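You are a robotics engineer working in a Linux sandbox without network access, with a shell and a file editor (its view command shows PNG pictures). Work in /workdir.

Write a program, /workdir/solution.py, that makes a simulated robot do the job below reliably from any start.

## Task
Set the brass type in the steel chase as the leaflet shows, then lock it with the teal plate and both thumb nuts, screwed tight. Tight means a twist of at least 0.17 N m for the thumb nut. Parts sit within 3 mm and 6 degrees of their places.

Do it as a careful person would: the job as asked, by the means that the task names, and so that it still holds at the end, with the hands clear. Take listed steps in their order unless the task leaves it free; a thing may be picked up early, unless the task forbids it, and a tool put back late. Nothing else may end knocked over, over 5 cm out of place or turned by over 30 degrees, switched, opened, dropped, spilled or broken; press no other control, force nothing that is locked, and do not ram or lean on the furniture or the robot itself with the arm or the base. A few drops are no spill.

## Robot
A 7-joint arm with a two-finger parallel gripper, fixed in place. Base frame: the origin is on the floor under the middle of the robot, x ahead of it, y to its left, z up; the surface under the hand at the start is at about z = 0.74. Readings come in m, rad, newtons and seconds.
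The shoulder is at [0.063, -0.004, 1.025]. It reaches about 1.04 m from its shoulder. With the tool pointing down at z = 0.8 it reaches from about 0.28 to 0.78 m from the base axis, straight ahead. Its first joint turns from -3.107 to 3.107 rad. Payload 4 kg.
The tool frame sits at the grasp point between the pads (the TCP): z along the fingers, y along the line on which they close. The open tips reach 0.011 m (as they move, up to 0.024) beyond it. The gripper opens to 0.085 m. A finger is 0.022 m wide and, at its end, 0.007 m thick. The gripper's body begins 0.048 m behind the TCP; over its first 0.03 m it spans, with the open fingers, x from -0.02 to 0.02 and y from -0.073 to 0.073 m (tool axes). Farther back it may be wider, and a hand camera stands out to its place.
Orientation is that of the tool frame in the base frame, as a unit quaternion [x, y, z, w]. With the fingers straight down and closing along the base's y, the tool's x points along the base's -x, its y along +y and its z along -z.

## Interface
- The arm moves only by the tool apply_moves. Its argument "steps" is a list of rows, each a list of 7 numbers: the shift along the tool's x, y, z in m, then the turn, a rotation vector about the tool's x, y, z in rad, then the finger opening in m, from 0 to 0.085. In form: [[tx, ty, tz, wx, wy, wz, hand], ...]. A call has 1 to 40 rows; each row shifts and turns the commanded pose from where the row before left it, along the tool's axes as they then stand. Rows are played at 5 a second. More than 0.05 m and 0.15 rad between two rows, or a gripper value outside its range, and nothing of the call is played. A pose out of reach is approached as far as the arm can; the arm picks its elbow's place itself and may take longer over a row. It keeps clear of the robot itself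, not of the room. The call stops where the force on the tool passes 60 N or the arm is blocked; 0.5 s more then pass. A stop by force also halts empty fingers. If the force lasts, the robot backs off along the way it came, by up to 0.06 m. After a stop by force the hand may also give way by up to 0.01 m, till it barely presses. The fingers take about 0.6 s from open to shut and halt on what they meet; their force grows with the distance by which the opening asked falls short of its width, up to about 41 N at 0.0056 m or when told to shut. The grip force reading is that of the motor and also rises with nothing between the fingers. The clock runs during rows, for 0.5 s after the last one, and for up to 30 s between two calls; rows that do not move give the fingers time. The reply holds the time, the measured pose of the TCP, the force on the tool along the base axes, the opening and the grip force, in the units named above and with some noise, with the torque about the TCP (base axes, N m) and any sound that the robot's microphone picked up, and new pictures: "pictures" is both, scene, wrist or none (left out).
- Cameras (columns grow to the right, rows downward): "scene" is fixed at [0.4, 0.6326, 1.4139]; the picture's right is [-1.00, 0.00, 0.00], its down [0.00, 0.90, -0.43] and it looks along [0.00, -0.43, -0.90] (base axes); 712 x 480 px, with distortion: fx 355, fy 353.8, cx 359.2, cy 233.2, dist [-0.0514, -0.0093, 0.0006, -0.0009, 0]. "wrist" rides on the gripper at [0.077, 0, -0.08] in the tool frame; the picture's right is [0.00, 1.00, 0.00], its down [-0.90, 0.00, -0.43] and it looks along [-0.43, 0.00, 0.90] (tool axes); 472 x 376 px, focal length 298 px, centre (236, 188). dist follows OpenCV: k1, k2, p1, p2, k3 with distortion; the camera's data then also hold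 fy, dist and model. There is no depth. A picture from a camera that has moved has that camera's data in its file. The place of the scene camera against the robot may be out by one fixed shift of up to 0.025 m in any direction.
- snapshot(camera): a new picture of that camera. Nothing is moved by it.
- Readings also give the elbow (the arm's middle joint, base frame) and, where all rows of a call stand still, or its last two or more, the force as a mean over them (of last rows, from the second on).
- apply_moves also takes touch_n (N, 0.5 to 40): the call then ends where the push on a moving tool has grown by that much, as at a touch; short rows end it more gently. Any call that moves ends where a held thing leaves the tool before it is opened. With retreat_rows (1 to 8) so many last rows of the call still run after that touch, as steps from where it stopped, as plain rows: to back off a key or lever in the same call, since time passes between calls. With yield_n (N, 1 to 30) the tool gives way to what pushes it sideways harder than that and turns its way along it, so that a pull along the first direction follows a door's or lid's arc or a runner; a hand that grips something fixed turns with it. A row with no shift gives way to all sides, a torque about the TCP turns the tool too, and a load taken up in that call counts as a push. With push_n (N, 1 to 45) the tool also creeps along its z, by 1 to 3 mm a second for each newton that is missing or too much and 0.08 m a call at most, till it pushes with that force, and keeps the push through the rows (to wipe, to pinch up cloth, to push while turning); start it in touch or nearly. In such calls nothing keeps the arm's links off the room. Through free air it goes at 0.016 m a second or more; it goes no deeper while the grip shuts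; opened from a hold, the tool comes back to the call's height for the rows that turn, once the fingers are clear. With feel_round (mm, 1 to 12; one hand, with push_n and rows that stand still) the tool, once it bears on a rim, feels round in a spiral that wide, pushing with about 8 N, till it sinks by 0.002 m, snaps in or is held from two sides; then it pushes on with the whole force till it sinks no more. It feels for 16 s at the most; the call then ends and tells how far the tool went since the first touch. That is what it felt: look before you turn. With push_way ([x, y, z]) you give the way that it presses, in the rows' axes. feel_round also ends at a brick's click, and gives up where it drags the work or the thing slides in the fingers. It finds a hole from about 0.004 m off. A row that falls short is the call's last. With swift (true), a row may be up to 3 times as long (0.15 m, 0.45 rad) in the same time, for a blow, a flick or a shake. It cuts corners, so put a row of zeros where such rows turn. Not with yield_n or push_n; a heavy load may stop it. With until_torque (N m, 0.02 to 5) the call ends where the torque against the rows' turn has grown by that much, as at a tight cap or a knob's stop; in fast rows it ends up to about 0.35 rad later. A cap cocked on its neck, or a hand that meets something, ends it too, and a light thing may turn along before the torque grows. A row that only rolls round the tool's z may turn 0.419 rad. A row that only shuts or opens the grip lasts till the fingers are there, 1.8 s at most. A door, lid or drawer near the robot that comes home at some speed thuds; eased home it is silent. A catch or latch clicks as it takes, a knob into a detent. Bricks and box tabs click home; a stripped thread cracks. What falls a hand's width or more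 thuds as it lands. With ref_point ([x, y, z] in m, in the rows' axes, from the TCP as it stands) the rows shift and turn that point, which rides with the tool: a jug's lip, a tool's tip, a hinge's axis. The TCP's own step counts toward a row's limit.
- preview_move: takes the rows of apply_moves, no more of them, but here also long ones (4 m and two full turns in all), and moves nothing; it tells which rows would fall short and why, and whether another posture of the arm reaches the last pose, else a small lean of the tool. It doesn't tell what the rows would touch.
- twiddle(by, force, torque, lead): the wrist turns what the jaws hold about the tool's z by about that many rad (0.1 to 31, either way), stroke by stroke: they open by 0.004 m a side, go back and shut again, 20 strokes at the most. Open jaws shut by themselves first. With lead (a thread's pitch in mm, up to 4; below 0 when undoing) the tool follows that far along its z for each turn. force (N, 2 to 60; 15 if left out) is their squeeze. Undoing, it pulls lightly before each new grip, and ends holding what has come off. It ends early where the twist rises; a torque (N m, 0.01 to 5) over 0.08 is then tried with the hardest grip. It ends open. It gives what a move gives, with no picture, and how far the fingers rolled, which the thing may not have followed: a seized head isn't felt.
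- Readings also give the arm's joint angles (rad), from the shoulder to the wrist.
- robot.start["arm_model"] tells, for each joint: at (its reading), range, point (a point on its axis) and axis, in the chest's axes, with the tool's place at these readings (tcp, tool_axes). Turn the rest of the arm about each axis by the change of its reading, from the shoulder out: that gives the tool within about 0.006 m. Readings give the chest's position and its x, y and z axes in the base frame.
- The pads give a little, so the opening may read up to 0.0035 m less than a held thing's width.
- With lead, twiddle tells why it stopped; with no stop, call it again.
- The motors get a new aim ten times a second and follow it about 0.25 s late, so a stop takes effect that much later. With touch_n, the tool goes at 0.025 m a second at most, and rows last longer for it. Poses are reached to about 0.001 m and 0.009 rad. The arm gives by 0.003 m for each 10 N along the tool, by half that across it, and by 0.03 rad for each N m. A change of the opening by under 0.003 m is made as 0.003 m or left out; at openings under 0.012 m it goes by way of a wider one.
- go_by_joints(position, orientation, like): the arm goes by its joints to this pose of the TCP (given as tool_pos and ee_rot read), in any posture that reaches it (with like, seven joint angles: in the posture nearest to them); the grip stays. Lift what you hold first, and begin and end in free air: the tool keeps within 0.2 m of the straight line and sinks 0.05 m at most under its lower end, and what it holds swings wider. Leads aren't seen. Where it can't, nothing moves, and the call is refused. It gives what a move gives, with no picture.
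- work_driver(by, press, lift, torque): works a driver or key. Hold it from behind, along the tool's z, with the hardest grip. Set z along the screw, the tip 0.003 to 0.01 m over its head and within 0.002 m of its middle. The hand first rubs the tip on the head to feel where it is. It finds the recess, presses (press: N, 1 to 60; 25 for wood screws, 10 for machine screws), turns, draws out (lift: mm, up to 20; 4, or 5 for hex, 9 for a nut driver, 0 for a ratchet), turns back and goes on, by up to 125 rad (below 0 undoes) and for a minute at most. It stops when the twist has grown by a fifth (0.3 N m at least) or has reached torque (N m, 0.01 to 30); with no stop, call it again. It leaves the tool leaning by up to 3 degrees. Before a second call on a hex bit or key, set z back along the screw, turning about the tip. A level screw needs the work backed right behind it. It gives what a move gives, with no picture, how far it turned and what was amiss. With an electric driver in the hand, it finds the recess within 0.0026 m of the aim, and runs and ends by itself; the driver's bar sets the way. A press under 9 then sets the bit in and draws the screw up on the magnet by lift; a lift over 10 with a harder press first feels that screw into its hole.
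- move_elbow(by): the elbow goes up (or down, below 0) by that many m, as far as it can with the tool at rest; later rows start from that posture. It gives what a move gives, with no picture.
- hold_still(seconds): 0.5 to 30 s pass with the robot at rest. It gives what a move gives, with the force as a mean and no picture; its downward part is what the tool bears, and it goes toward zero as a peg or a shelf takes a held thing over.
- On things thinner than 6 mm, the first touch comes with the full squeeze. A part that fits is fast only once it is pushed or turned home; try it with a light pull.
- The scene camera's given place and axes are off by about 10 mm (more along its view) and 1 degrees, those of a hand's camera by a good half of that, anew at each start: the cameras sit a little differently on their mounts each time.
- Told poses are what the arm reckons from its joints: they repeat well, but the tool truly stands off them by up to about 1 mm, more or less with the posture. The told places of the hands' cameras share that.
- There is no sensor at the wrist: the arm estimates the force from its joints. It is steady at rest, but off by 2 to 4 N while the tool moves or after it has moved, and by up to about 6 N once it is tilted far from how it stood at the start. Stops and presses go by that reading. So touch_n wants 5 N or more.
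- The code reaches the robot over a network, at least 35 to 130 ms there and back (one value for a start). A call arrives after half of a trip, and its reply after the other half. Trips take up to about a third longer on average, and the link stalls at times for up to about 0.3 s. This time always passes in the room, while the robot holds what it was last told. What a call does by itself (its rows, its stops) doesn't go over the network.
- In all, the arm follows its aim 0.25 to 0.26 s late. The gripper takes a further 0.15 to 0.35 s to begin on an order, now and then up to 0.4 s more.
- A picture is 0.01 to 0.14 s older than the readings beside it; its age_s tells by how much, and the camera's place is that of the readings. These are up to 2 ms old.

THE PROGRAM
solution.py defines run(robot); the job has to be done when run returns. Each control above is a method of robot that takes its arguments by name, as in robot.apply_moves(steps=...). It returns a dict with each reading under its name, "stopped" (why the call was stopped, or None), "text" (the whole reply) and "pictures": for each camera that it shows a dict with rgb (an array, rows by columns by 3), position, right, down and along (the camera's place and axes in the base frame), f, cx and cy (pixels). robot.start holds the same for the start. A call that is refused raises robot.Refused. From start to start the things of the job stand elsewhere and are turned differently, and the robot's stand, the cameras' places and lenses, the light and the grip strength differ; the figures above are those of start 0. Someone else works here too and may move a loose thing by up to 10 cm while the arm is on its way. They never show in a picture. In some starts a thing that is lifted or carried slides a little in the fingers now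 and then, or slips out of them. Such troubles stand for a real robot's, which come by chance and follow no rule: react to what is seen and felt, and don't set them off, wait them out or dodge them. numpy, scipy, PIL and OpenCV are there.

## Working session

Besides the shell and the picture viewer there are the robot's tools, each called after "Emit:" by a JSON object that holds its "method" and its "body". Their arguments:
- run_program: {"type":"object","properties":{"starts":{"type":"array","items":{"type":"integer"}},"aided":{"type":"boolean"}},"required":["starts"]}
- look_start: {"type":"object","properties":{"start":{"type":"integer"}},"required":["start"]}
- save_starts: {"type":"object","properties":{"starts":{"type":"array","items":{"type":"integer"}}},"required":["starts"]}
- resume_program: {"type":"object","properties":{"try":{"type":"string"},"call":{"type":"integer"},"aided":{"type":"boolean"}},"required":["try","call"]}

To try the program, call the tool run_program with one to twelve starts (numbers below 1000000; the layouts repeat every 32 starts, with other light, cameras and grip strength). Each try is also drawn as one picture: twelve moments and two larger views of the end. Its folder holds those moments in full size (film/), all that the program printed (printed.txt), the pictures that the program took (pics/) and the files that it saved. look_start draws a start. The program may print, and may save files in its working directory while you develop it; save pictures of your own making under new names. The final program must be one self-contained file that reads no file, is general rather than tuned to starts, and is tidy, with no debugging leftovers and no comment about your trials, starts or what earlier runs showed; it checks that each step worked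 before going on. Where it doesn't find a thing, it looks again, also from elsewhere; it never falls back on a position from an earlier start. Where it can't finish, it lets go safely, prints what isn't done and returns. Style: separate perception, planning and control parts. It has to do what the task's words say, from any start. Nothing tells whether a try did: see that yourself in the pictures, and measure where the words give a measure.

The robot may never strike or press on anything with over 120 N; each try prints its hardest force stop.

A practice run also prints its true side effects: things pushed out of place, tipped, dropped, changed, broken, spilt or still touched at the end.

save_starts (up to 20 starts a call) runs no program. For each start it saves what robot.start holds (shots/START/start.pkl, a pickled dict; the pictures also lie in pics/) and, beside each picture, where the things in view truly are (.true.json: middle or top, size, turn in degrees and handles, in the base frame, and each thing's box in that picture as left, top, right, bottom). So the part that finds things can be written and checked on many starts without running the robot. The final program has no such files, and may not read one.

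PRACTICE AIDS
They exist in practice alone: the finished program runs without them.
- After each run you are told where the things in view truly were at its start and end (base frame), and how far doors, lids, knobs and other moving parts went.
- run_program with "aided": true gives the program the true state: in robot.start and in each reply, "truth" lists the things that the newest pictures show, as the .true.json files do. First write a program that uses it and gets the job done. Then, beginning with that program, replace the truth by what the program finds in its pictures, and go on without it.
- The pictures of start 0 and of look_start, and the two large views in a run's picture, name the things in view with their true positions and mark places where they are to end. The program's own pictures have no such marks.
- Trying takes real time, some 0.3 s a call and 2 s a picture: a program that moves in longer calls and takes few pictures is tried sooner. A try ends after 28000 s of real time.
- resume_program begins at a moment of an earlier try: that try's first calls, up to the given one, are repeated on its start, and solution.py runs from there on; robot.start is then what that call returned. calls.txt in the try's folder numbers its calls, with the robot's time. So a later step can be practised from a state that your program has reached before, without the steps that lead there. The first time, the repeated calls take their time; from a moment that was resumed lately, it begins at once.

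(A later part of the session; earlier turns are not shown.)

```bash
cd /workdir; cat src/h_arm.py src/i_hand.py
```

```text
# =============================================================================
# Control: the arm
# =============================================================================

class Arm:
    """Straight moves, guarded pushes, the grip and the wrist camera."""

    def __init__(self, robot):
        self.robot = robot
        self.camera = Camera(robot.start["pictures"]["wrist"])
        self.aim = WIDE_OPEN
        self.note(robot.start)

    def note(self, reply):
        self.reply = reply
        self.T = pose(Rotation.from_quat(reply["ee_rot"]).as_matrix(), reply["tool_pos"])
        self.opening = reply["opening"]
        self.force = np.array(reply["contact_force"])
        self.joints = np.array(reply["joint angles"])

    def play(self, steps, rest=0, **options):
        """Play steps in the tool's frame. Returns whether all of them ran."""
        rows = [[*map(float, step), self.aim] for step in steps] + [[0.0] * 6 + [self.aim]] * rest
        for k in range(0, len(rows), 40):
            self.note(self.robot.apply_moves(steps=rows[k:k + 40], **options))
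            if self.reply["stopped"] or any("out of reach" in key for key in self.reply):
                return False
        return True

    def follow(self, poses, **options):
        links = [inverse(a) @ b for a, b in zip([self.T] + poses, poses)]
        return self.play([(*T[:3, 3], *turn_vector(T[:3, :3])) for T in links], **options)

    def move(self, *goals, step=0.045, **options):
        """Go through the goals on straight lines."""
        poses = [self.T]
        for goal in goals:
            poses += straight_path(poses[-1], goal, step)
        return self.follow(poses[1:], **options)

    def push(self, vector, step=MM, **options):
        """Shift the commanded pose by a vector in base axes, slowly."""
        n = max(1, int(np.ceil(np.linalg.norm(vector) / step)))
        return self.play([(*(self.T[:3, :3].T @ vector / n), 0, 0, 0)] * n, **options)

    def grip(self, opening, rest=3):
        self.aim = float(np.clip(opening, 0, WIDE_OPEN))
        self.play([], rest=rest)

    def twiddle(self, angle, pitch, torque):
        """Turn a nut between the fingers, on or off. Returns whether the twist reached the torque."""
        self.note(self.robot.twiddle(by=angle, lead=float(np.copysign(pitch, angle)), torque=torque))
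        self.aim = self.opening
        return "torque asked for" in (self.reply["stopped"] or "")

    def raise_elbow(self):
        self.note(self.robot.move_elbow(by=0.1))

    def is_twisted(self):
        """Whether the wrist has strayed far from the posture that the planner reckons with."""
        meant = joint_angles(self.T)
        return meant is not None and abs(meant - self.joints)[4:].max() > 1.4

    def go_by_joints(self, T):
        try:
            self.note(self.robot.go_by_joints(position=T[:3, 3].tolist(), like=joint_angles(T).tolist(),
                                              orientation=Rotation.from_matrix(T[:3, :3]).as_quat().tolist()))
        except self.robot.Refused:
            return False
        return True

    def look(self):
        self.play([], rest=1, pictures="wrist")
        return View(self.reply, self.camera)


# =============================================================================
# Control: handling parts
# =============================================================================

ENTRY_GAP = 2.5 * MM
THREAD_PITCH = 1.0

# A nut is tight at 0.17 N m. It has to take the first torque, and is given the second if the grip allows.
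PROOF_TORQUE, LAST_TORQUE = 0.23, 0.33
NUT_OPENING = 0.038

# How far a held part may have moved, in the tool's axes: without and with a turn between the pads.
HOLD_SLACKS = np.array([(0.7 * MM, 0.2 * MM, 3 * MM, 0.003, 0.003, 0.003), (2 * MM, 0.2 * MM, 1.5 * MM, 0.005, 0.06, 0.005)])


class Mishap(Exception):
    """A step did not work. Round point, if one is given, things may no longer lie as they were seen."""

    def __init__(self, what, point=None):
        super().__init__(what)
        self.point = point


class Hand:
    """The arm at work on the bench. held is the part between the fingers, in the tool's frame."""

    def __init__(self, arm, world):
        self.arm, self.world = arm, world
        self.held, self.grasp, self.width = None, None, 0.0

    @property
    def shapes(self):
        return hand_shapes(round(max(self.arm.aim, self.arm.opening), 3), self.held)

    def above(self, T):
        return lifted(T, self.shapes, self.world)

    def is_free(self, T):
        return air_limits(self.world).clearance(T, self.shapes) > 3 * MM

    def check(self, went_well, doing):
        """Raise a Mishap if the held part has left the fingers or the arm was stopped."""
        arm = self.arm
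        if self.held and not went_well:
            arm.play([], rest=2)
        if self.held and arm.opening < self.width - 4 * MM:
            name, self.held = self.held.kind.name, None
            raise Mishap(f"the {name} slipped out of the fingers", arm.T[:3, 3])
        if not went_well:
            raise Mishap(f"the arm was stopped while {doing}")

    def rise(self):
        top = self.above(self.arm.T)
        if top[2, 3] > self.arm.T[2, 3] + 2 * MM:
            self.check(self.arm.move(top, step=0.015), "rising")

    def keep_posture(self):
        """Bring the elbow back up if it has wandered, and untwist the wrist high over the table."""
        arm, bench = self.arm, self.world.bench
        if abs(arm.joints[2]) > 0.4:
            arm.raise_elbow()
        if arm.is_twisted():
            hub = hub_pose(bench.middle, 0.42, bench.table + 0.25)
            arm.move(shift(z=0.04) @ arm.T)
            arm.move(pose(arm.T[:3, :3], hub[:3, 3]))
            if arm.T[2, 3] > bench.table + 0.16:
                arm.go_by_joints(hub)
        self.check(True, "turning the elbow")

    def travel(self, goal, opening=None):
        """Go through the air to a pose, and open or shut empty jaws on the way."""
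        self.rise()
        self.keep_posture()
        if opening is not None:
            self.arm.aim = opening
        route = plan_route(self.arm.T, goal, self.shapes, self.world)
        if route is None:
            raise Mishap("there is no free way")
        self.check(self.arm.move(*route, step=0.03 if self.held else 0.045), "travelling")

    def look_from(self, T):
        """A list with the picture from this pose, or an empty one if the hand does not get there."""
        try:
            self.travel(T, WIDE_OPEN)
        except Mishap:
            return []
        return [self.arm.look()]

    def withdraw(self):
        """Lift the hand well clear of the table."""
        bench = self.world.bench
        self.rise()
        self.travel(hub_pose(bench.middle, 0.42, bench.table + 0.25))

    def creep(self, goal, touch=12.0):
        """Go straight to a pose near things. Returns whether nothing was in the way."""
        went_well = self.arm.move(goal, step=0.005, touch_n=touch)
        self.check(True, "creeping")
        return went_well

    def steady(self, goal, slack=0.3 * MM):
        """Take out what the last move left of its error."""
        for _ in range(2):
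            if distance_across(self.arm.T[:3, 3], goal[:3, 3]) > slack:
                self.check(self.arm.move(goal, rest=1), "lining up")

    def let_go(self, spare):
        self.held = None
        self.arm.grip(self.width + spare)

    def hover_over(self, part, grasp):
        """Stand over a grasp and check in a picture that the part is there. Returns the grasp on it as seen."""
        world = self.world
        start = pose(p=0.02 * approach(grasp.goal)) @ grasp.goal
        self.travel(lifted(start, hand_shapes(grasp.opening), world), grasp.opening)
        slack = levelly(2 * MM, 0.1) if part.flat else levelly(MM, 0.02)
        seen = confirm(grasp.part, [self.arm.look()], world.bench, world.parts(part), slack)
        if seen is None:
            raise Mishap(f"the {part.kind.name} is not where it was seen", part.p)
        return grasp.on(seen)

    def take(self, part, grasp):
        arm, name = self.arm, part.kind.name
        grasp = self.hover_over(part, grasp)
        self.world.setbacks.append(grasp.goal)
        if not self.creep(grasp.goal):
            raise Mishap(f"the fingers met something on their way to the {name}", part.p)
        arm.grip(grasp.width - 8 * MM)
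        if abs(arm.opening - grasp.width) > (2.5 if part.known else 5) * MM:
            arm.grip(grasp.opening)
            raise Mishap(f"the fingers did not shut on the {name}", part.p)
        T = squared_to(inverse(arm.T) @ grasp.part.T, np.array([0.0, 1.0, 0.0]))
        T[1, 3] = 0.0
        self.held, self.grasp, self.width = grasp.part.at(T), grasp, arm.opening
        self.world.loose.remove(part)
        if not self.creep(pose(p=0.015 * approach(arm.T)) @ arm.T, touch=25):
            self.let_go(grasp.spare)
            raise Mishap(f"the {name} is stuck", part.p)
        self.rise()
        self.world.setbacks.pop()

    def put_down(self, end):
        """Stand the held part where end lies."""
        goal = end.T @ inverse(self.held.T)
        self.travel(self.above(goal))
        if not self.creep(shift(z=-2 * MM) @ goal) and self.arm.T[2, 3] > goal[2, 3] + 0.012:
            raise Mishap(f"the spot for the {end.kind.name} is not free", end.p)
        self.let_go(self.grasp.spare)
        self.world.loose.append(end)
        self.rise()

    def shove(self, start, end, opening):
        """Push a part along with the finger tips."""
        self.world.setbacks.append(start)
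        self.travel(self.above(start), opening)
        if self.creep(start):
            self.creep(end, touch=15)
            back = start[:3, 3] - end[:3, 3]
            self.arm.push(3 * MM * back / np.linalg.norm(back))
        self.rise()

    def bring(self, place):
        """Hold the part over its place, and see how it sits in the fingers and where the chase stands."""
        world = self.world
        self.travel(self.above(shift(z=0.012) @ world.chase @ place @ inverse(self.held.T)))
        view = self.arm.look()
        self.check(True, "looking")
        expected = self.held.at(view.tool @ self.held.T)
        seen, tipped = [confirm(expected, [view], world.bench, [], slack, view.tool[:3, :3]) for slack in HOLD_SLACKS]
        if seen is not None:
            self.held = seen.at(inverse(view.tool) @ seen.T)
        if seen is None or tipped is None or not holds_well(self.held, inverse(view.tool) @ tipped.T, self.grasp):
            raise Mishap(f"the {expected.kind.name} has slid in the fingers")
        if not world.refit_chase([view], levelly(1.5 * MM, 0.02), [seen]):
            raise Mishap("the chase is not as it was seen", world.bench.middle)

    def over_place(self, place, height, gap=0.0):
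        """The tool pose that holds the part at a height over its place and a gap short of it."""
        return self.world.chase @ shift(gap, 0, height) @ place @ inverse(self.held.T)

    def height_over(self, place):
        return self.arm.T[2, 3] - self.over_place(place, 0.0)[2, 3]

    def push_home(self, stroke):
        """Push along the channel, then ease off so that the row does not spring back when it is let go."""
        arm, way = self.arm, -self.world.chase[:3, 0]
        start = arm.T[:3, 3]
        self.check(arm.push(stroke * way, rest=1), "pushing home")
        strain = stroke - (arm.T[:3, 3] - start) @ way
        if strain > 0.6 * MM:
            arm.push((0.3 * MM - strain) * way)

    def set_type(self, place):
        """Lower a die or spacer into its channel and push it home."""
        arm = self.arm
        self.bring(shift(x=ENTRY_GAP) @ place)
        mouth = self.over_place(place, RAIL_HEIGHT + 2.5 * MM, ENTRY_GAP)
        if not self.creep(mouth):
            raise Mishap("something is in the way in the chase", carry(self.world.chase, place[:3, 3]))
        self.steady(mouth, 0.4 * MM)
        arm.push(-5.5 * MM * UP, step=2 * MM, rest=1)
        for aside in (1, -2, 3, -4):
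            if self.height_over(place) > RAIL_HEIGHT - 1.2 * MM:
                arm.push(aside * MM * self.world.chase[:3, 1], rest=1)
        self.check(True, "entering")
        if self.height_over(place) > RAIL_HEIGHT - 1.2 * MM:
            raise Mishap("the part does not enter its channel", carry(self.world.chase, place[:3, 3]))
        self.creep(self.over_place(place, -MM, ENTRY_GAP), touch=15)
        self.push_home(ENTRY_GAP + 1.5 * MM)
        self.let_go(5.5 * MM)
        self.rise()

    def find_studs(self, place, rim):
        """Lower the held plate or nut onto the studs, whose tops it meets at a height over its place."""
        self.bring(place)
        goal = self.over_place(place, rim + 1.5 * MM)
        if not self.creep(goal):
            raise Mishap("something lies on the studs", goal[:3, 3])
        self.steady(goal)
        self.arm.play([], rest=10, push_n=6, feel_round=2.5)
        self.check(True, "feeling for the studs")
        if self.height_over(place) > rim - 1.2 * MM:
            raise Mishap(f"the {self.held.kind.name} did not go onto the thread")

    def lay_plate(self, place):
        """Start the plate on the studs, let it slide down and press it onto the chase's floor."""
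        arm, world = self.arm, self.world
        self.find_studs(place, STUD_HEIGHT)
        self.let_go(8 * MM)
        self.rise()
        opening = 0.035
        R = arm.T[:3, :3] @ rot_z(np.pi / 2)
        top = carry(world.chase, (STUD_X, 0, PLATE_SIZE[2] + tip_reach(opening)))
        press = max((pose(R, top), pose(R @ rot_z(np.pi), top)), key=joint_room)
        self.travel(self.above(shift(z=0.02) @ press), opening)
        self.creep(shift(z=-2 * MM) @ press)
        seated = arm.T[2, 3] < press[2, 3] + 1.5 * MM
        self.rise()
        if not seated:
            raise Mishap("the plate does not go down", top)

    def over_stud(self, seat, height):
        """The tool pose, turned as it is now, whose fingers hold a nut that stands a height over its seat."""
        R = rot_z(lean_and_yaw(self.arm.T[:3, :3])[1]) @ DOWN
        return pose(R, seat + (height - NUT_HEIGHT / 2 + NUT_HOLD + tip_reach(2 * NUT_RADIUS)) * UP)

    def run_down(self, seat):
        """Turn the nut between the open fingers. Returns whether it took the proof torque."""
        for _ in range(6):
            self.check(self.arm.move(self.over_stud(seat, 2.5 * MM), rest=1), "lining up")
            if self.arm.twiddle(4 * np.pi, THREAD_PITCH, PROOF_TORQUE):
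                return True
        return False

    def screw_on(self, place):
        """Start the held nut on its stud and run it down."""
        self.find_studs(place, STUD_HEIGHT - PLATE_SIZE[2])
        seat = np.append(carry(self.arm.T, self.held.p)[:2], (self.world.chase @ place)[2, 3])
        self.held = None
        self.arm.twiddle(2 * np.pi, THREAD_PITCH, PROOF_TORQUE)
        self.run_down(seat)
        self.rise()

    def reach_round(self, nut):
        """Lower the open fingers round a nut that stands on its stud."""
        goal = pose(hub_pose(nut.p, 0, 0)[:3, :3], self.over_stud(nut.p, 2.5 * MM)[:3, 3])
        self.travel(lifted(goal, hand_shapes(NUT_OPENING), self.world), NUT_OPENING)
        if not self.creep(goal):
            raise Mishap("the fingers met something on their way to the nut", nut.p)

    def tighten(self, nut, place):
        """Turn a nut that is on its stud already. Returns whether it took the proof torque."""
        self.reach_round(nut)
        tight = self.run_down(np.append(nut.p[:2], (self.world.chase @ place)[2, 3]))
        if tight:
            self.arm.twiddle(1.0, THREAD_PITCH, LAST_TORQUE)
        self.rise()
        return tight

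    def unscrew(self, nut):
        """Take a nut off its stud and hold it."""
        arm = self.arm
        self.reach_round(nut)
        for _ in range(6):
            arm.twiddle(-4 * np.pi, THREAD_PITCH, 2 * PROOF_TORQUE)
            if arm.opening < 2 * NUT_RADIUS + 2 * MM:
                break
        else:
            raise Mishap("the nut does not come off", nut.p)
        arm.grip(2 * NUT_RADIUS - 8 * MM)
        self.grasp = Grasp(nut, (NUT_HOLD - NUT_HEIGHT / 2) * UP, DOWN, 2 * NUT_RADIUS)
        self.held, self.width = nut.at(inverse(self.grasp.tool)), arm.opening
        if not self.creep(shift(z=0.015) @ arm.T, touch=15):
            self.let_go(0.012)
            raise Mishap("the nut does not come off", nut.p)
```

```bash
cd /workdir; cat src/j_job.py src/g_grasps.py
```

```text
# =============================================================================
# The job
# =============================================================================

class GiveUp(Exception):
    """The job cannot be finished."""


def chase_guesses(arm):
    """Look over the table from high up, from ever more places. Yields the pictures and a rough pose of the chase."""
    views = []
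    for reach, bearings in ((0.55, (0.5, 0.15, -0.2)), (0.45, (-0.35, 0.0, 0.35)), (0.62, (0.35, 0.0, -0.25))):
        fresh = []
        for way in bearings:
            T = viewpoint(SHOULDER * (1, 1, 0) + reach * level(way) + TABLE_Z * UP, 0.39, way + np.pi)
            if arm.move(T) if views or fresh else arm.go_by_joints(T):
                fresh.append(arm.look())
        if not fresh:
            continue
        views += fresh
        arm.camera.mount = rough_mount(views)
        for view in views:
            view.mount_at(arm.camera.mount)
        score, chase = max(map(rough_chase, fresh), key=lambda match: match[0])
        if score > 0.16:
            yield list(views), chase


def measure_chase(arm, high_views, chase):
    """Find the leaflet, go round the chase and calibrate the camera. Returns the world and the pictures, or None."""
    middle = carry(chase, CHASE_MIDDLE)
    for aside in (-0.25, -0.08, 0.08, 0.25):
        T = plan_view(middle + (0.22, aside, 0.07), 0.36, 0.45, 0.0, arm.joints, lambda T: T[2, 3] > TABLE_Z + 0.27)
        if T is not None and arm.move(T):
            high_views.append(arm.look())
    world = World(Bench(chase, find_leaflet(high_views, TABLE_Z)))
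    hand, views = Hand(arm, world), []
    for yaw, slant, distance in ((90, 0.44, 0.17), (90, 0.1, 0.24), (132, 0.35, 0.22), (180, 0.44, 0.22),
                                 (222, 0.44, 0.22), (270, 0.1, 0.22), (270, 0.44, 0.17), (320, 0.44, 0.22)):
        T = viewpoint(middle, distance, np.radians(yaw), slant)
        if reachable(T) and hand.is_free(T):
            views += hand.look_from(T)
    for _, chase in sorted(map(rough_chase, views[1::2]), key=lambda match: -match[0]):
        mount, focal = arm.camera.mount, arm.camera.focal
        chase, share = calibrate(views, high_views, chase)
        if share > 0.7:
            return World(Bench(chase, find_leaflet(high_views, chase[2, 3] - CHASE_BASE))), views
        arm.camera.mount, arm.camera.focal = mount, focal
    hand.withdraw()
    return None


def get_bearings(arm):
    for high_views, chase in chase_guesses(arm):
        found = measure_chase(arm, high_views, chase)
        if found is not None:
            return found
    raise GiveUp("the chase was not found")


class Job:
    """Fills the places one after another: look, plan, act, check."""

    ATTEMPTS = 30

    def __init__(self, arm, world):
        self.arm, self.world = arm, world
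        self.hand = Hand(arm, world)
        self.surveys, self.attempts = 0, [0] * len(PLACES)

    def look_at(self, point, distance, slant=0.0, directions=(0.0,)):
        """Pictures of a point from those of the directions that the hand can get to."""
        views = []
        for toward in directions:
            T = plan_view(point, distance, slant, toward, self.arm.joints, self.is_free_for_view)
            if T is not None:
                views += self.hand.look_from(T)
        return views

    def look_round(self, point, distance, slant, directions):
        """As look_at, in the order that spares the last joint a long way back."""
        ordered = sorted(directions, key=lambda way: (way - bearing(point)) % (2 * np.pi), reverse=bool(self.arm.joints[6] > 0))
        return self.look_at(point, distance, slant, ordered)

    def is_free_for_view(self, T):
        return air_limits(self.world).clearance(T, hand_shapes(WIDE_OPEN)) > 3 * MM

    def sweep(self):
        """Pictures of the whole bench; each further sweep looks from another side."""
        bench, views = self.world.bench, []
        slant, toward = 0.4 * (self.surveys > 0), 2.1 * self.surveys
        self.surveys += 1
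        for ahead, asides in ((0.125, np.linspace(0.36, -0.38, 6)), (0.0, np.linspace(-0.42, 0.42, 7)),
                              (-0.125, np.linspace(0.36, -0.38, 6))):
            for aside in asides:
                views += self.look_at(bench.middle + (ahead, aside, -CHASE_BASE), 0.25, slant, [toward])
        return views

    def first_survey(self, chase_views):
        world, views = self.world, self.sweep()
        seeing = [view for view in views if view.sees(world.bench.middle)]
        chase, _ = calibrate(chase_views + seeing, [view for view in views if view not in seeing], world.chase)
        world.bench = Bench(chase, world.bench.leaflet)
        self.arm.camera.table_colour = table_colour(views)
        world.bench.find_boards(views)
        world.update(views)

    def search(self, point):
        """Look anew at all that lies within a hand's breadth of a point."""
        spot = np.array([*point[:2], self.world.bench.table])
        views = self.look_round(spot, 0.27, 0.4, bearing(spot) + np.radians((45, 135, 225, 315)))
        if len(views) > 1:
            self.world.update(views, spot, 0.13)

    def examine(self, part):
        """Look closely at a part from several sides. Returns the loose part that lies there now, or None."""
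        if part.known:
            slant, directions = 0.6, bearing(part.p) + np.radians((65, 180, 295))
        else:
            flat = squared_to(part.T, UP)
            side = flat[:3, abs(flat[2, :3]).argmin()]
            slant, directions = 0.85, np.arctan2(side[1], side[0]) + np.radians((0, 90, 180, 270))
        views = self.look_round(part.p, 0.14 + 0.7 * max(part.kind.size), slant, directions)
        if len(views) < 2:
            raise Mishap(f"there is no clear look at the {part.kind.name}", part.p)
        self.world.update(views, part.p, 0.03)
        return self.world.part_at(part.p, 0.02)

    def rearrange(self, part, place):
        """Turn or shift a part, or else one of its neighbours, or else push it to where it can be gripped."""
        hand, world = self.hand, self.world
        move = plan_rearranging(part, place, world)
        if move is None:
            part, move = plan_clearing(part, world) or (part, None)
        if move is not None:
            hand.take(part, move[0])
            return hand.put_down(move[1])
        stroke = plan_shoving(part, world)
        if stroke is None:
            world.setbacks.append(part.T)
            raise Mishap(f"there is no way to take the {part.kind.name}", part.p)
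        hand.shove(*stroke)
        self.search(part.p + (stroke[1] - stroke[0])[:3, 3] / 2)

    def fit(self, part, grasp, number):
        """Take a part to its place."""
        hand, world = self.hand, self.world
        place = PLACES[number][1]
        hand.take(part, grasp)
        world.doubted.add(number)
        if number in NUTS:
            hand.screw_on(place)
        elif number == PLATE:
            hand.lay_plate(place)
        else:
            hand.set_type(place)
            world.check_place(number, [self.arm.look()])

    def tighten(self, number):
        """Tighten a nut that stands on its stud, and see that it has gone down; else take it off again."""
        hand, world = self.hand, self.world
        tight = hand.tighten(world.started[number], PLACES[number][1])
        self.examine(world.in_place(number))
        if number not in world.started:
            raise Mishap("the nut has left its stud", world.in_place(number).p)
        nut = world.started.pop(number)
        if tight and world.sits_in(nut, number):
            return world.filled.add(number)
        world.doubted.add(number)
        hand.unscrew(nut)
        raise Mishap("the nut did not run down its stud")

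    def advance(self, number):
        """Do one thing toward filling a place."""
        world = self.world
        kind, place = PLACES[number]
        if number in world.doubted:
            self.examine(world.in_place(number))
            return world.doubted.discard(number)
        if number in world.started:
            return self.tighten(number)
        thought = in_the_way(number, world) or choose_part(kind, world)
        if thought is None:
            if self.surveys > 4:
                raise GiveUp(f"no {kind.name} was found")
            return world.update(self.sweep())
        part = self.examine(thought)
        if number in world.filled or number in world.started:
            return
        if part is None:
            raise Mishap(f"the {thought.kind.name} is not where it was seen", thought.p)
        if part.known and part.kind is not kind:
            if part is in_the_way(number, world):
                self.rearrange(part, next(T for other, T in PLACES if other is part.kind))
            return
        grasp = plan_fitting(part, place, world, surroundings(world, part))
        if grasp is not None and world.setbacks_near(grasp.goal) < 2:
            self.fit(part, grasp, number)
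        else:
            self.rearrange(part, place)

    def empty_hand(self):
        """Stand down whatever the hand still holds."""
        hand, world = self.hand, self.world
        for _ in range(4):
            if hand.held is None:
                return
            end = plan_standing_down(hand.held, hand.grasp, self.arm.T, world)
            try:
                hand.put_down(end)
            except Mishap as mishap:
                print("Trouble:", mishap)
                world.setbacks.append(end.T)
                if hand.held is None:
                    self.search(self.arm.T[:3, 3])
        if hand.held is not None:
            raise GiveUp("a part could not be put down")

    def recover(self, mishap):
        print("Trouble:", mishap)
        self.empty_hand()
        if mishap.point is not None:
            self.search(mishap.point)

    def fill(self, count):
        """Fill the first so many places, in their order."""
        while self.world.open_places() and self.world.open_places()[0] < count:
            number = self.world.open_places()[0]
            self.attempts[number] += 1
            if self.attempts[number] > self.ATTEMPTS:
                raise GiveUp(f"the {PLACES[number][0].name} would not go into its place")
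            try:
                self.advance(number)
            except Mishap as mishap:
                self.recover(mishap)

    def work(self):
        """Set the type, look it over once more, and lock it."""
        self.fill(PLATE)
        self.search(self.world.bench.middle)
        self.fill(len(PLACES))

    def finish(self):
        """Let go of anything that is still held, clear the work and say what is not done."""
        hand = self.hand
        with contextlib.suppress(Mishap):
            if hand.held is not None:
                hand.creep(shift(z=self.world.bench.table - self.arm.T[2, 3]) @ self.arm.T)
                hand.let_go(8 * MM)
        with contextlib.suppress(Mishap):
            hand.withdraw()
        missing = [PLACES[number][0].name for number in self.world.open_places()]
        print("Not in place: " + ", ".join(missing) if missing else "The type is set and locked.")


def run(robot):
    arm = Arm(robot)
    try:
        world, chase_views = get_bearings(arm)
    except (GiveUp, Mishap) as trouble:
        return print("Nothing is done:", trouble)
    job = Job(arm, world)
    try:
        job.first_survey(chase_views)
        job.work()
    except (GiveUp, robot.Refused) as trouble:
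        print("Giving up:", trouble)
    finally:
        job.finish()


# =============================================================================
# Planning: grasps and places to put things down
# =============================================================================

# How high over a part's foot the finger tips hold it on its way into the chase.
TYPE_HOLD, PLATE_HOLD, NUT_HOLD = 0.011, 0.0058, 0.0028
LEANS = np.radians((0, -12, 12, -22, 22, -32, 32, -40, 40, -50, 50, -58, 58, -68, 68))
LEAST_ROOM = 1.3 * MM


class Grasp:
    """A part's pose, the tool's pose in its frame, its width between the pads and the jaws' spare room."""

    def __init__(self, part, tips, R, width, cost=0.0):
        self.part, self.width, self.cost = part, width, cost
        self.tool = pose(R, tips - tip_reach(width) * R[:, 2])
        self.spare = 0.012

    @property
    def goal(self):
        return self.part.T @ self.tool

    @property
    def opening(self):
        return self.width + self.spare

    def on(self, part):
        """The same grasp on the part where it lies elsewhere."""
        twin = copy.copy(self)
        twin.part = part
        return twin


def surroundings(world, without=None):
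    """All that the hand may not touch near the table: the loose parts come first, the flat ground last."""
    bench = world.bench
    return Obstacles([part.box for part in world.parts(without)] + chase_boxes(world.chase) + bench.walls()
                     + [(T, half + (MM, MM, 0)) for T, half in bench.boards] + [bench.top()])


def approach(T):
    """The way that leads out of a grasp at T: as steeply up as the pads allow."""
    back = UP - (UP @ T[:3, 1]) * T[:3, 1]
    return back / np.linalg.norm(back)


def grasp_room(grasp, T, obstacles):
    """The least room round the hand as it comes to T and shuts."""
    return min(obstacles.clearance(T, hand_shapes(grasp.opening)), obstacles.clearance(T, hand_shapes(grasp.width)),
               obstacles.clearance(pose(p=0.015 * approach(T)) @ T, hand_shapes(grasp.opening)))


def can_take(grasp, obstacles):
    """Whether the hand gets to the grasp, with narrower jaws if need be."""
    if not reachable(grasp.goal) or not reachable(shift(z=0.045) @ grasp.goal):
        return False
    for spare in (0.012, 0.007) if grasp.part.known else (0.015, 0.010):
        grasp.spare = spare
        if grasp_room(grasp, grasp.goal, obstacles) > LEAST_ROOM:
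            return True
    return False


def fitting_grasps(part):
    """The grasps from straight above with which a part that stands flat can go into its place."""
    kind, grasps = part.kind, []
    half = kind.half
    if kind.name == "plate":
        holds, spin, width = [(0, y, PLATE_HOLD) for y in (0, -0.01, 0.01)], np.pi / 2, kind.size[0]
    elif kind.name == "nut":
        holds, spin, width = [(0, 0, NUT_HOLD)], 0.0, kind.size[0]
    else:
        shifts = (0, -0.012, 0.012) if kind.name == "border" else (max(0.0, PAD_HALF + 1.2 * MM - half[0]),)
        holds, spin, width = [(x, 0, TYPE_HOLD) for x in shifts], 0.0, DEPTH
    for T, hold, side in itertools.product(part.poses(), holds, (0, np.pi)):
        if part.flat and part.known and T[2, 2] > 0.99:
            grasps.append(Grasp(part.at(T), hold - half[2] * UP, rot_z(spin + side) @ DOWN, width,
                                100 * np.hypot(*hold[:2]) + 0.3 * (side > 0)))
    return grasps


def plan_fitting(part, place, world, obstacles):
    """The best grasp that takes the part straight to a place in the chase, or None."""
    grasps = [grasp for grasp in fitting_grasps(part)
              if reachable(world.chase @ place @ grasp.tool) and can_take(grasp, obstacles)]
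    return min(grasps, default=None, key=lambda grasp: (
        grasp.cost - 100 * grasp.spare - 300 * min(grasp_room(grasp, grasp.goal, obstacles), 3 * MM)
        - 3 * min(joint_room(grasp.goal), 0.3)))


def pad_cover(kind, tips, R):
    """The area of the part's side that a pad covers, and how far its middle is from the part's."""
    low, high = kind.body
    across = np.nonzero(abs(R[:, 1]) < 0.5)[0]
    cells = (np.indices((12, 12)).reshape(2, -1).T + 0.5) / 12
    if kind.name == "nut":
        low, high = (-0.006, -0.006, low[2]), (0.006, 0.006, high[2])
    low, high = np.array(low), np.array(high)
    window = np.maximum(low, tips - 0.03)[across], np.minimum(high, tips + 0.03)[across]
    points = np.zeros((len(cells), 3))
    points[:, across] = window[0] + cells * (window[1] - window[0])
    local = (points - tips) @ R
    under = (abs(local[:, 0]) < PAD_HALF - MM) & (local[:, 2] < -0.5 * MM) & (local[:, 2] > -0.03)
    if not under.any():
        return 0.0, 0.0
    return under.mean() * np.prod(window[1] - window[0]), np.linalg.norm(points[under].mean(0))


def underside(part):
    """The one of the part's own directions that points down."""
    return -squared_to(part.T, UP)[2, :3].round()


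def loose_grasps(part):
    """Grasps across any two faces that stand about upright, with the hand leaning along them."""
    kind, down, grasps = part.kind, underside(part), []
    twins = [part.at(T) for T in part.poses()[:9]] if kind.name == "nut" else [part]
    axes = [k for k in ((1,) if kind.name == "nut" else range(3)) if kind.size[k] < 0.06 and down[k] == 0]
    least_area = (40 if min(kind.size) < 0.013 else 90) * MM ** 2
    asides = [a for a in np.array((0, -4, 4, -8, 8, -15, 15, -28, 28)) * MM if abs(a) < 0.009 + max(kind.size) / 6]
    for axis, sign, lean, aside in itertools.product(axes, (-1, 1), LEANS, asides):
        y = sign * np.eye(3)[axis]
        z = turn(lean * y) @ down
        R = np.c_[np.cross(y, z), y, z]
        drop = R[:, 0] @ down
        deepest = (abs(down) @ kind.half - 2.3 * MM - PAD_HALF * abs(drop) - aside * drop) / np.cos(lean)
        for deep in np.unique(np.minimum(np.array((6, 3, 0.5, -2, -4)) * MM, deepest)):
            tips = deep * z + aside * R[:, 0]
            area, offset = pad_cover(kind, tips, R)
            if area > least_area:
                cost = 80 * MM ** 2 / min(area, 220 * MM ** 2) + 50 * offset + 0.4 * (axis == 2) + 0.3 * (axis != 1)
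                grasps += [Grasp(twin, tips, R, kind.size[axis], cost) for twin in twins]
    return grasps


def free_spots(part, world):
    """Level spots within easy reach that have room for the part and the hand, the best first."""
    bench = world.bench
    radius = np.linalg.norm(np.sort(part.kind.half)[1:])
    spots = bench.grid(0.012, 0.0).reshape(-1, 3).astype(float)
    spots[:, 2] = bench.ground(spots)
    away = spots - bench.middle
    reach = np.hypot(*(spots - SHOULDER)[:, :2].T)
    good = (away[:, 0] > 0.05 + radius - bench.FRONT) & (away[:, 0] < 0.13) & (abs(away[:, 1]) < 0.42)
    good &= (reach > 0.38) & (reach < 0.66)
    for angle in np.radians(np.arange(0, 360, 30)):
        good &= bench.ground(spots + (radius + 0.008) * level(angle)) == spots[:, 2]
    spots, reach = spots[good], reach[good]
    things = Obstacles([other.box for other in world.parts(part)] + chase_boxes(world.chase))
    room = things.distances(spots + 0.01 * UP).min(1) - radius
    costs = -4 * np.minimum(room, 0.06) + 0.3 * np.linalg.norm(spots - part.p, axis=1) + 0.6 * abs(reach - 0.53)
    chosen = []
    for k in np.argsort(costs):
        if room[k] > 0.012 and len(chosen) < 10 and all(distance_across(spots[k], s) > 0.035 for s in chosen):
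            chosen.append(spots[k])
    return chosen


def standing_on(part, down):
    """The part at the origin's level, with one of its own directions pointing down."""
    R = Rotation.align_vectors([-UP], [down])[0].as_matrix()
    twin = part.at(pose(R, abs(down) @ part.kind.half * UP))
    twin.flat = twin.handled = True
    return twin


def carrying_options(part, downs):
    """Costs, grasps and the ways in which these could stand the part down again, the handiest first."""
    options = []
    rests = [standing_on(part, down) for down in downs]
    for grasp, rest in itertools.product(loose_grasps(part), rests):
        T = rest.T @ grasp.tool
        floor = lowest(T, hand_shapes(grasp.width)) if abs(T[2, 1]) < 0.1 else 0.0
        if floor > 1.5 * MM:
            leans = np.arccos(np.minimum([-T[2, 2], -grasp.goal[2, 2]], 1))
            options.append((grasp.cost + leans @ leans - 200 * min(floor, 3 * MM), grasp, rest))
    return sorted(options, key=lambda option: option[0])


def better_sides(part):
    """The sides, a quarter turn away, on which the part would stand more upright."""
    return [down for down in np.vstack([np.eye(3), -np.eye(3)])
            if down @ underside(part) == 0 and standing_on(part, down).uprightness > part.uprightness]


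def plan_landing(grasp, rest, spots, obstacles, is_wanted):
    """The part as it lies when this grasp has stood it on one of the spots, or None."""
    def ease(end):
        T = end.T @ grasp.tool
        return min(joint_room(T), 0.5) - 0.1 * abs(joint_angles(T)[6])

    for spot in spots:
        ends = [rest.at(pose(rot_z(yaw), spot) @ rest.T) for yaw in np.radians(np.arange(0, 360, 20))]
        ends = [end for end in ends if joint_room(end.T @ grasp.tool) > 0.15]
        for end in sorted(ends, key=ease, reverse=True)[:9]:
            if grasp_room(grasp, end.T @ grasp.tool, obstacles) > LEAST_ROOM and is_wanted(end):
                return end
    return None


def plan_move(part, world, is_wanted):
    """A grasp and a free spot for a part, stood more upright where that can be done.

    is_wanted judges the part as it would then lie. Returns the grasp and that part, or None.
    """
    obstacles, spots = surroundings(world, part), free_spots(part, world)
    for downs in (better_sides(part) if part.known or part.handled else [], [underside(part)]):
        options = [(cost + world.setbacks_near(grasp.goal) - 3 * min(joint_room(grasp.goal), 0.25), grasp, rest)
                   for cost, grasp, rest in carrying_options(part, downs) if reachable(grasp.goal)]
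        options.sort(key=lambda option: option[0])
        takeable = ((grasp, rest) for _, grasp, rest in options if can_take(grasp, obstacles))
        for grasp, rest in itertools.islice(takeable, 8):
            end = plan_landing(grasp, rest, spots, obstacles, is_wanted)
            if end is not None:
                return grasp, end
    return None


def plan_rearranging(part, place, world):
    """A move that brings a part nearer to the state in which it can go into its place, or None."""
    obstacles, turning = surroundings(world, part), {}

    def is_wanted(end):
        if end.uprightness == 1:
            return not end.known or plan_fitting(end, place, world, obstacles) is not None
        side = tuple(underside(end))
        if side not in turning:
            turning[side] = [grasp for _, grasp, _ in carrying_options(end, better_sides(end))[:40]]
        grasps = (grasp.on(end) for grasp in turning[side] if joint_room(end.T @ grasp.tool) > 0.2)
        return any(can_take(grasp, obstacles) for grasp in itertools.islice(grasps, 6))

    return plan_move(part, world, is_wanted)


def plan_stroke(part, way, aside, distance, obstacles):
    """The tool poses at the start and end of a level push on a part, and the jaws' opening; or None."""
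    opening = 0.03 if max(part.kind.size) > 0.05 and not aside else 0.004
    shapes, thing = hand_shapes(opening), Obstacles([part.box])
    heights = np.arange(part.corners[:, 2].min() + 2.5 * MM, part.corners[:, 2].max() - 3 * MM, 2 * MM)
    for height, lean, side in itertools.product(heights, LEANS[:9], (0, np.pi)):
        T = pose(rot_z(np.arctan2(way[1], way[0]) + side) @ rot_y(lean) @ DOWN, part.p + aside * np.cross(UP, way))
        T[:2, 3] -= tip_reach(opening) * T[:2, 2]
        T[2, 3] += height - lowest(T, shapes)
        if not reachable(T):
            continue
        starts = (pose(p=-back * way) @ T for back in np.arange(0.01, 0.12, 3 * MM))
        start = next((S for S in starts
                      if all(thing.clearance(shift(z=rise) @ S, shapes) > 4 * MM for rise in (0, 0.012, 0.024))), None)
        if start is None:
            continue
        path = [shift(z=rise) @ start for rise in (0.045, 0.02)]
        path += [pose(p=along * way) @ start for along in np.linspace(0, distance + 5 * MM, 12)]
        if all(reachable(T) and obstacles.clearance(T, shapes) > LEAST_ROOM for T in path):
            return start, path[-1], opening
    return None


def pushed(part, way, aside, distance):
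    """The motion that a level push gives a part; a push aside from its middle turns it."""
    if not aside:
        return pose(p=distance * way)
    beyond = (0.3 * max(part.kind.size)) ** 2 / aside
    pivot, R = part.p - beyond * np.cross(UP, way), rot_z(-np.arctan(distance / (aside + beyond)))
    return pose(R, pivot - R @ pivot)


def plan_shoving(part, world):
    """For a part that cannot be gripped: a push after which it can be, as plan_stroke gives it; or None."""
    obstacles, body = surroundings(world, part), pack([(np.eye(4), part.kind.half)])
    allowed = np.minimum(obstacles.clearances(part.T, body), 0) - 1.5 * MM
    rest = part.at(squared_to(part.T, UP))
    if part.kind.name == "plate":
        rest.T[:3, :3] = rot_z(heading(part.T @ pose(rot_z(np.pi / 2))) - np.pi / 2)
    grasps = sorted(loose_grasps(rest), key=lambda grasp: grasp.cost)
    grasps = list({grasp.tool[:3, :3].round(2).tobytes(): grasp for grasp in reversed(grasps)}.values())
    ways = [sign * side for T in (rest.T, world.chase) for side in T[:3, :3].T if abs(side[2]) < 0.5 for sign in (1, -1)]
    for distance, share, way in itertools.product((0.015, 0.03, 0.05, 0.08, 0.12), (0, 0.6, -0.6), ways):
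        aside = share * abs(np.cross(UP, way) @ rest.T[:3, :3]) @ part.kind.half
        path = [pushed(part, way, aside, along) @ part.T for along in np.arange(4 * MM, distance, 4 * MM)]
        end = rest.at(pushed(part, way, aside, distance) @ rest.T)
        end.T[2, 3] += world.bench.ground(end.corners).max() - end.corners[:, 2].min()
        if (0 < abs(aside) < 0.012 or end.corners[:, 0].min() < world.bench.low[0] + 0.03
                or obstacles.clearance(end.T, body) < -MM
                or any((obstacles.clearances(T, body) < allowed).any() for T in path)
                or not any(joint_room(end.T @ grasp.tool) > 0.2 and can_take(grasp.on(end), obstacles) for grasp in grasps)):
            continue
        stroke = plan_stroke(part, way, aside, distance, obstacles)
        if stroke is not None and world.setbacks_near(stroke[0]) < 2:
            return stroke
    return None


def plan_clearing(part, world):
    """A move for one of the part's neighbours that makes room round it, or None."""
    neighbours = [other for other in world.loose
                  if other is not part and Obstacles([part.box]).clearances(np.eye(4), pack([other.box]), 0.04)[0] < 0.03]
    for other in sorted(neighbours, key=lambda other: distance_across(other.p, part.p)):
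        move = plan_move(other, world, lambda end: distance_across(end.p, part.p) > 0.08)
        if move is not None:
            return other, move
    return None


def plan_standing_down(held, grasp, tool, world):
    """Where to put a part that is in the hand but cannot go on: on a free spot, or else where it was."""
    rest = standing_on(held, underside(held.at(tool @ held.T)))
    spots = [spot for spot in free_spots(held.at(tool @ held.T), world)
             if all(distance_across(spot, failed[:3, 3]) > 0.03 for failed in world.setbacks)]
    return plan_landing(grasp, rest, spots, surroundings(world), lambda _: True) or grasp.part


def holds_well(held, tipped, grasp):
    """Whether a part sits in the fingers nearly enough as it was meant to; tipped is its pose if it has turned."""
    meant = inverse(grasp.tool)
    along, _, down = held.p - meant[:3, 3]
    tilt = np.arccos(min(tipped[:3, 2] @ meant[:3, 2], 1))
    return abs(along) < 3 * MM and -2.5 * MM < down < 3 * MM and tilt < np.radians(8)


def in_the_way(number, world):
    """The loose part that lies in or near a place, or None."""
    home = world.in_place(number)
    room = Obstacles([(home.T @ shift(x=0.006), home.kind.half + (0.005, 0.007, 0.03))])
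    return next((part for part in world.loose if room.clearance(np.eye(4), pack([part.box])) < 0), None)


def choose_part(kind, world):
    """The loose part that is, or is likeliest to be, of a kind; None if there is none."""
    wanted = [PLACES[number][0] for number in world.open_places()]
    seen = [part.kind for part in world.loose if part.known]

    def cost(part):
        if part.known and part.kind is kind:
            doubt = 0.0
        elif not part.known and kind.glyph:
            doubt = 2.0 + 2.0 * ((part.kind.name == "border") != (kind.name == "border"))
        elif seen.count(part.kind) > wanted.count(part.kind) or not part.known:
            doubt = 4.0
        else:
            return np.inf
        failures = sum(distance_across(part.p, failed[:3, 3]) < 0.03 for failed in world.setbacks)
        return doubt + failures + 0.5 * (part.uprightness < 1) + 0.3 * (not part.flat) + distance_across(part.p, world.bench.middle)

    part = min(world.loose, key=cost, default=None)
    return part if part is not None and cost(part) < 7 else None
```

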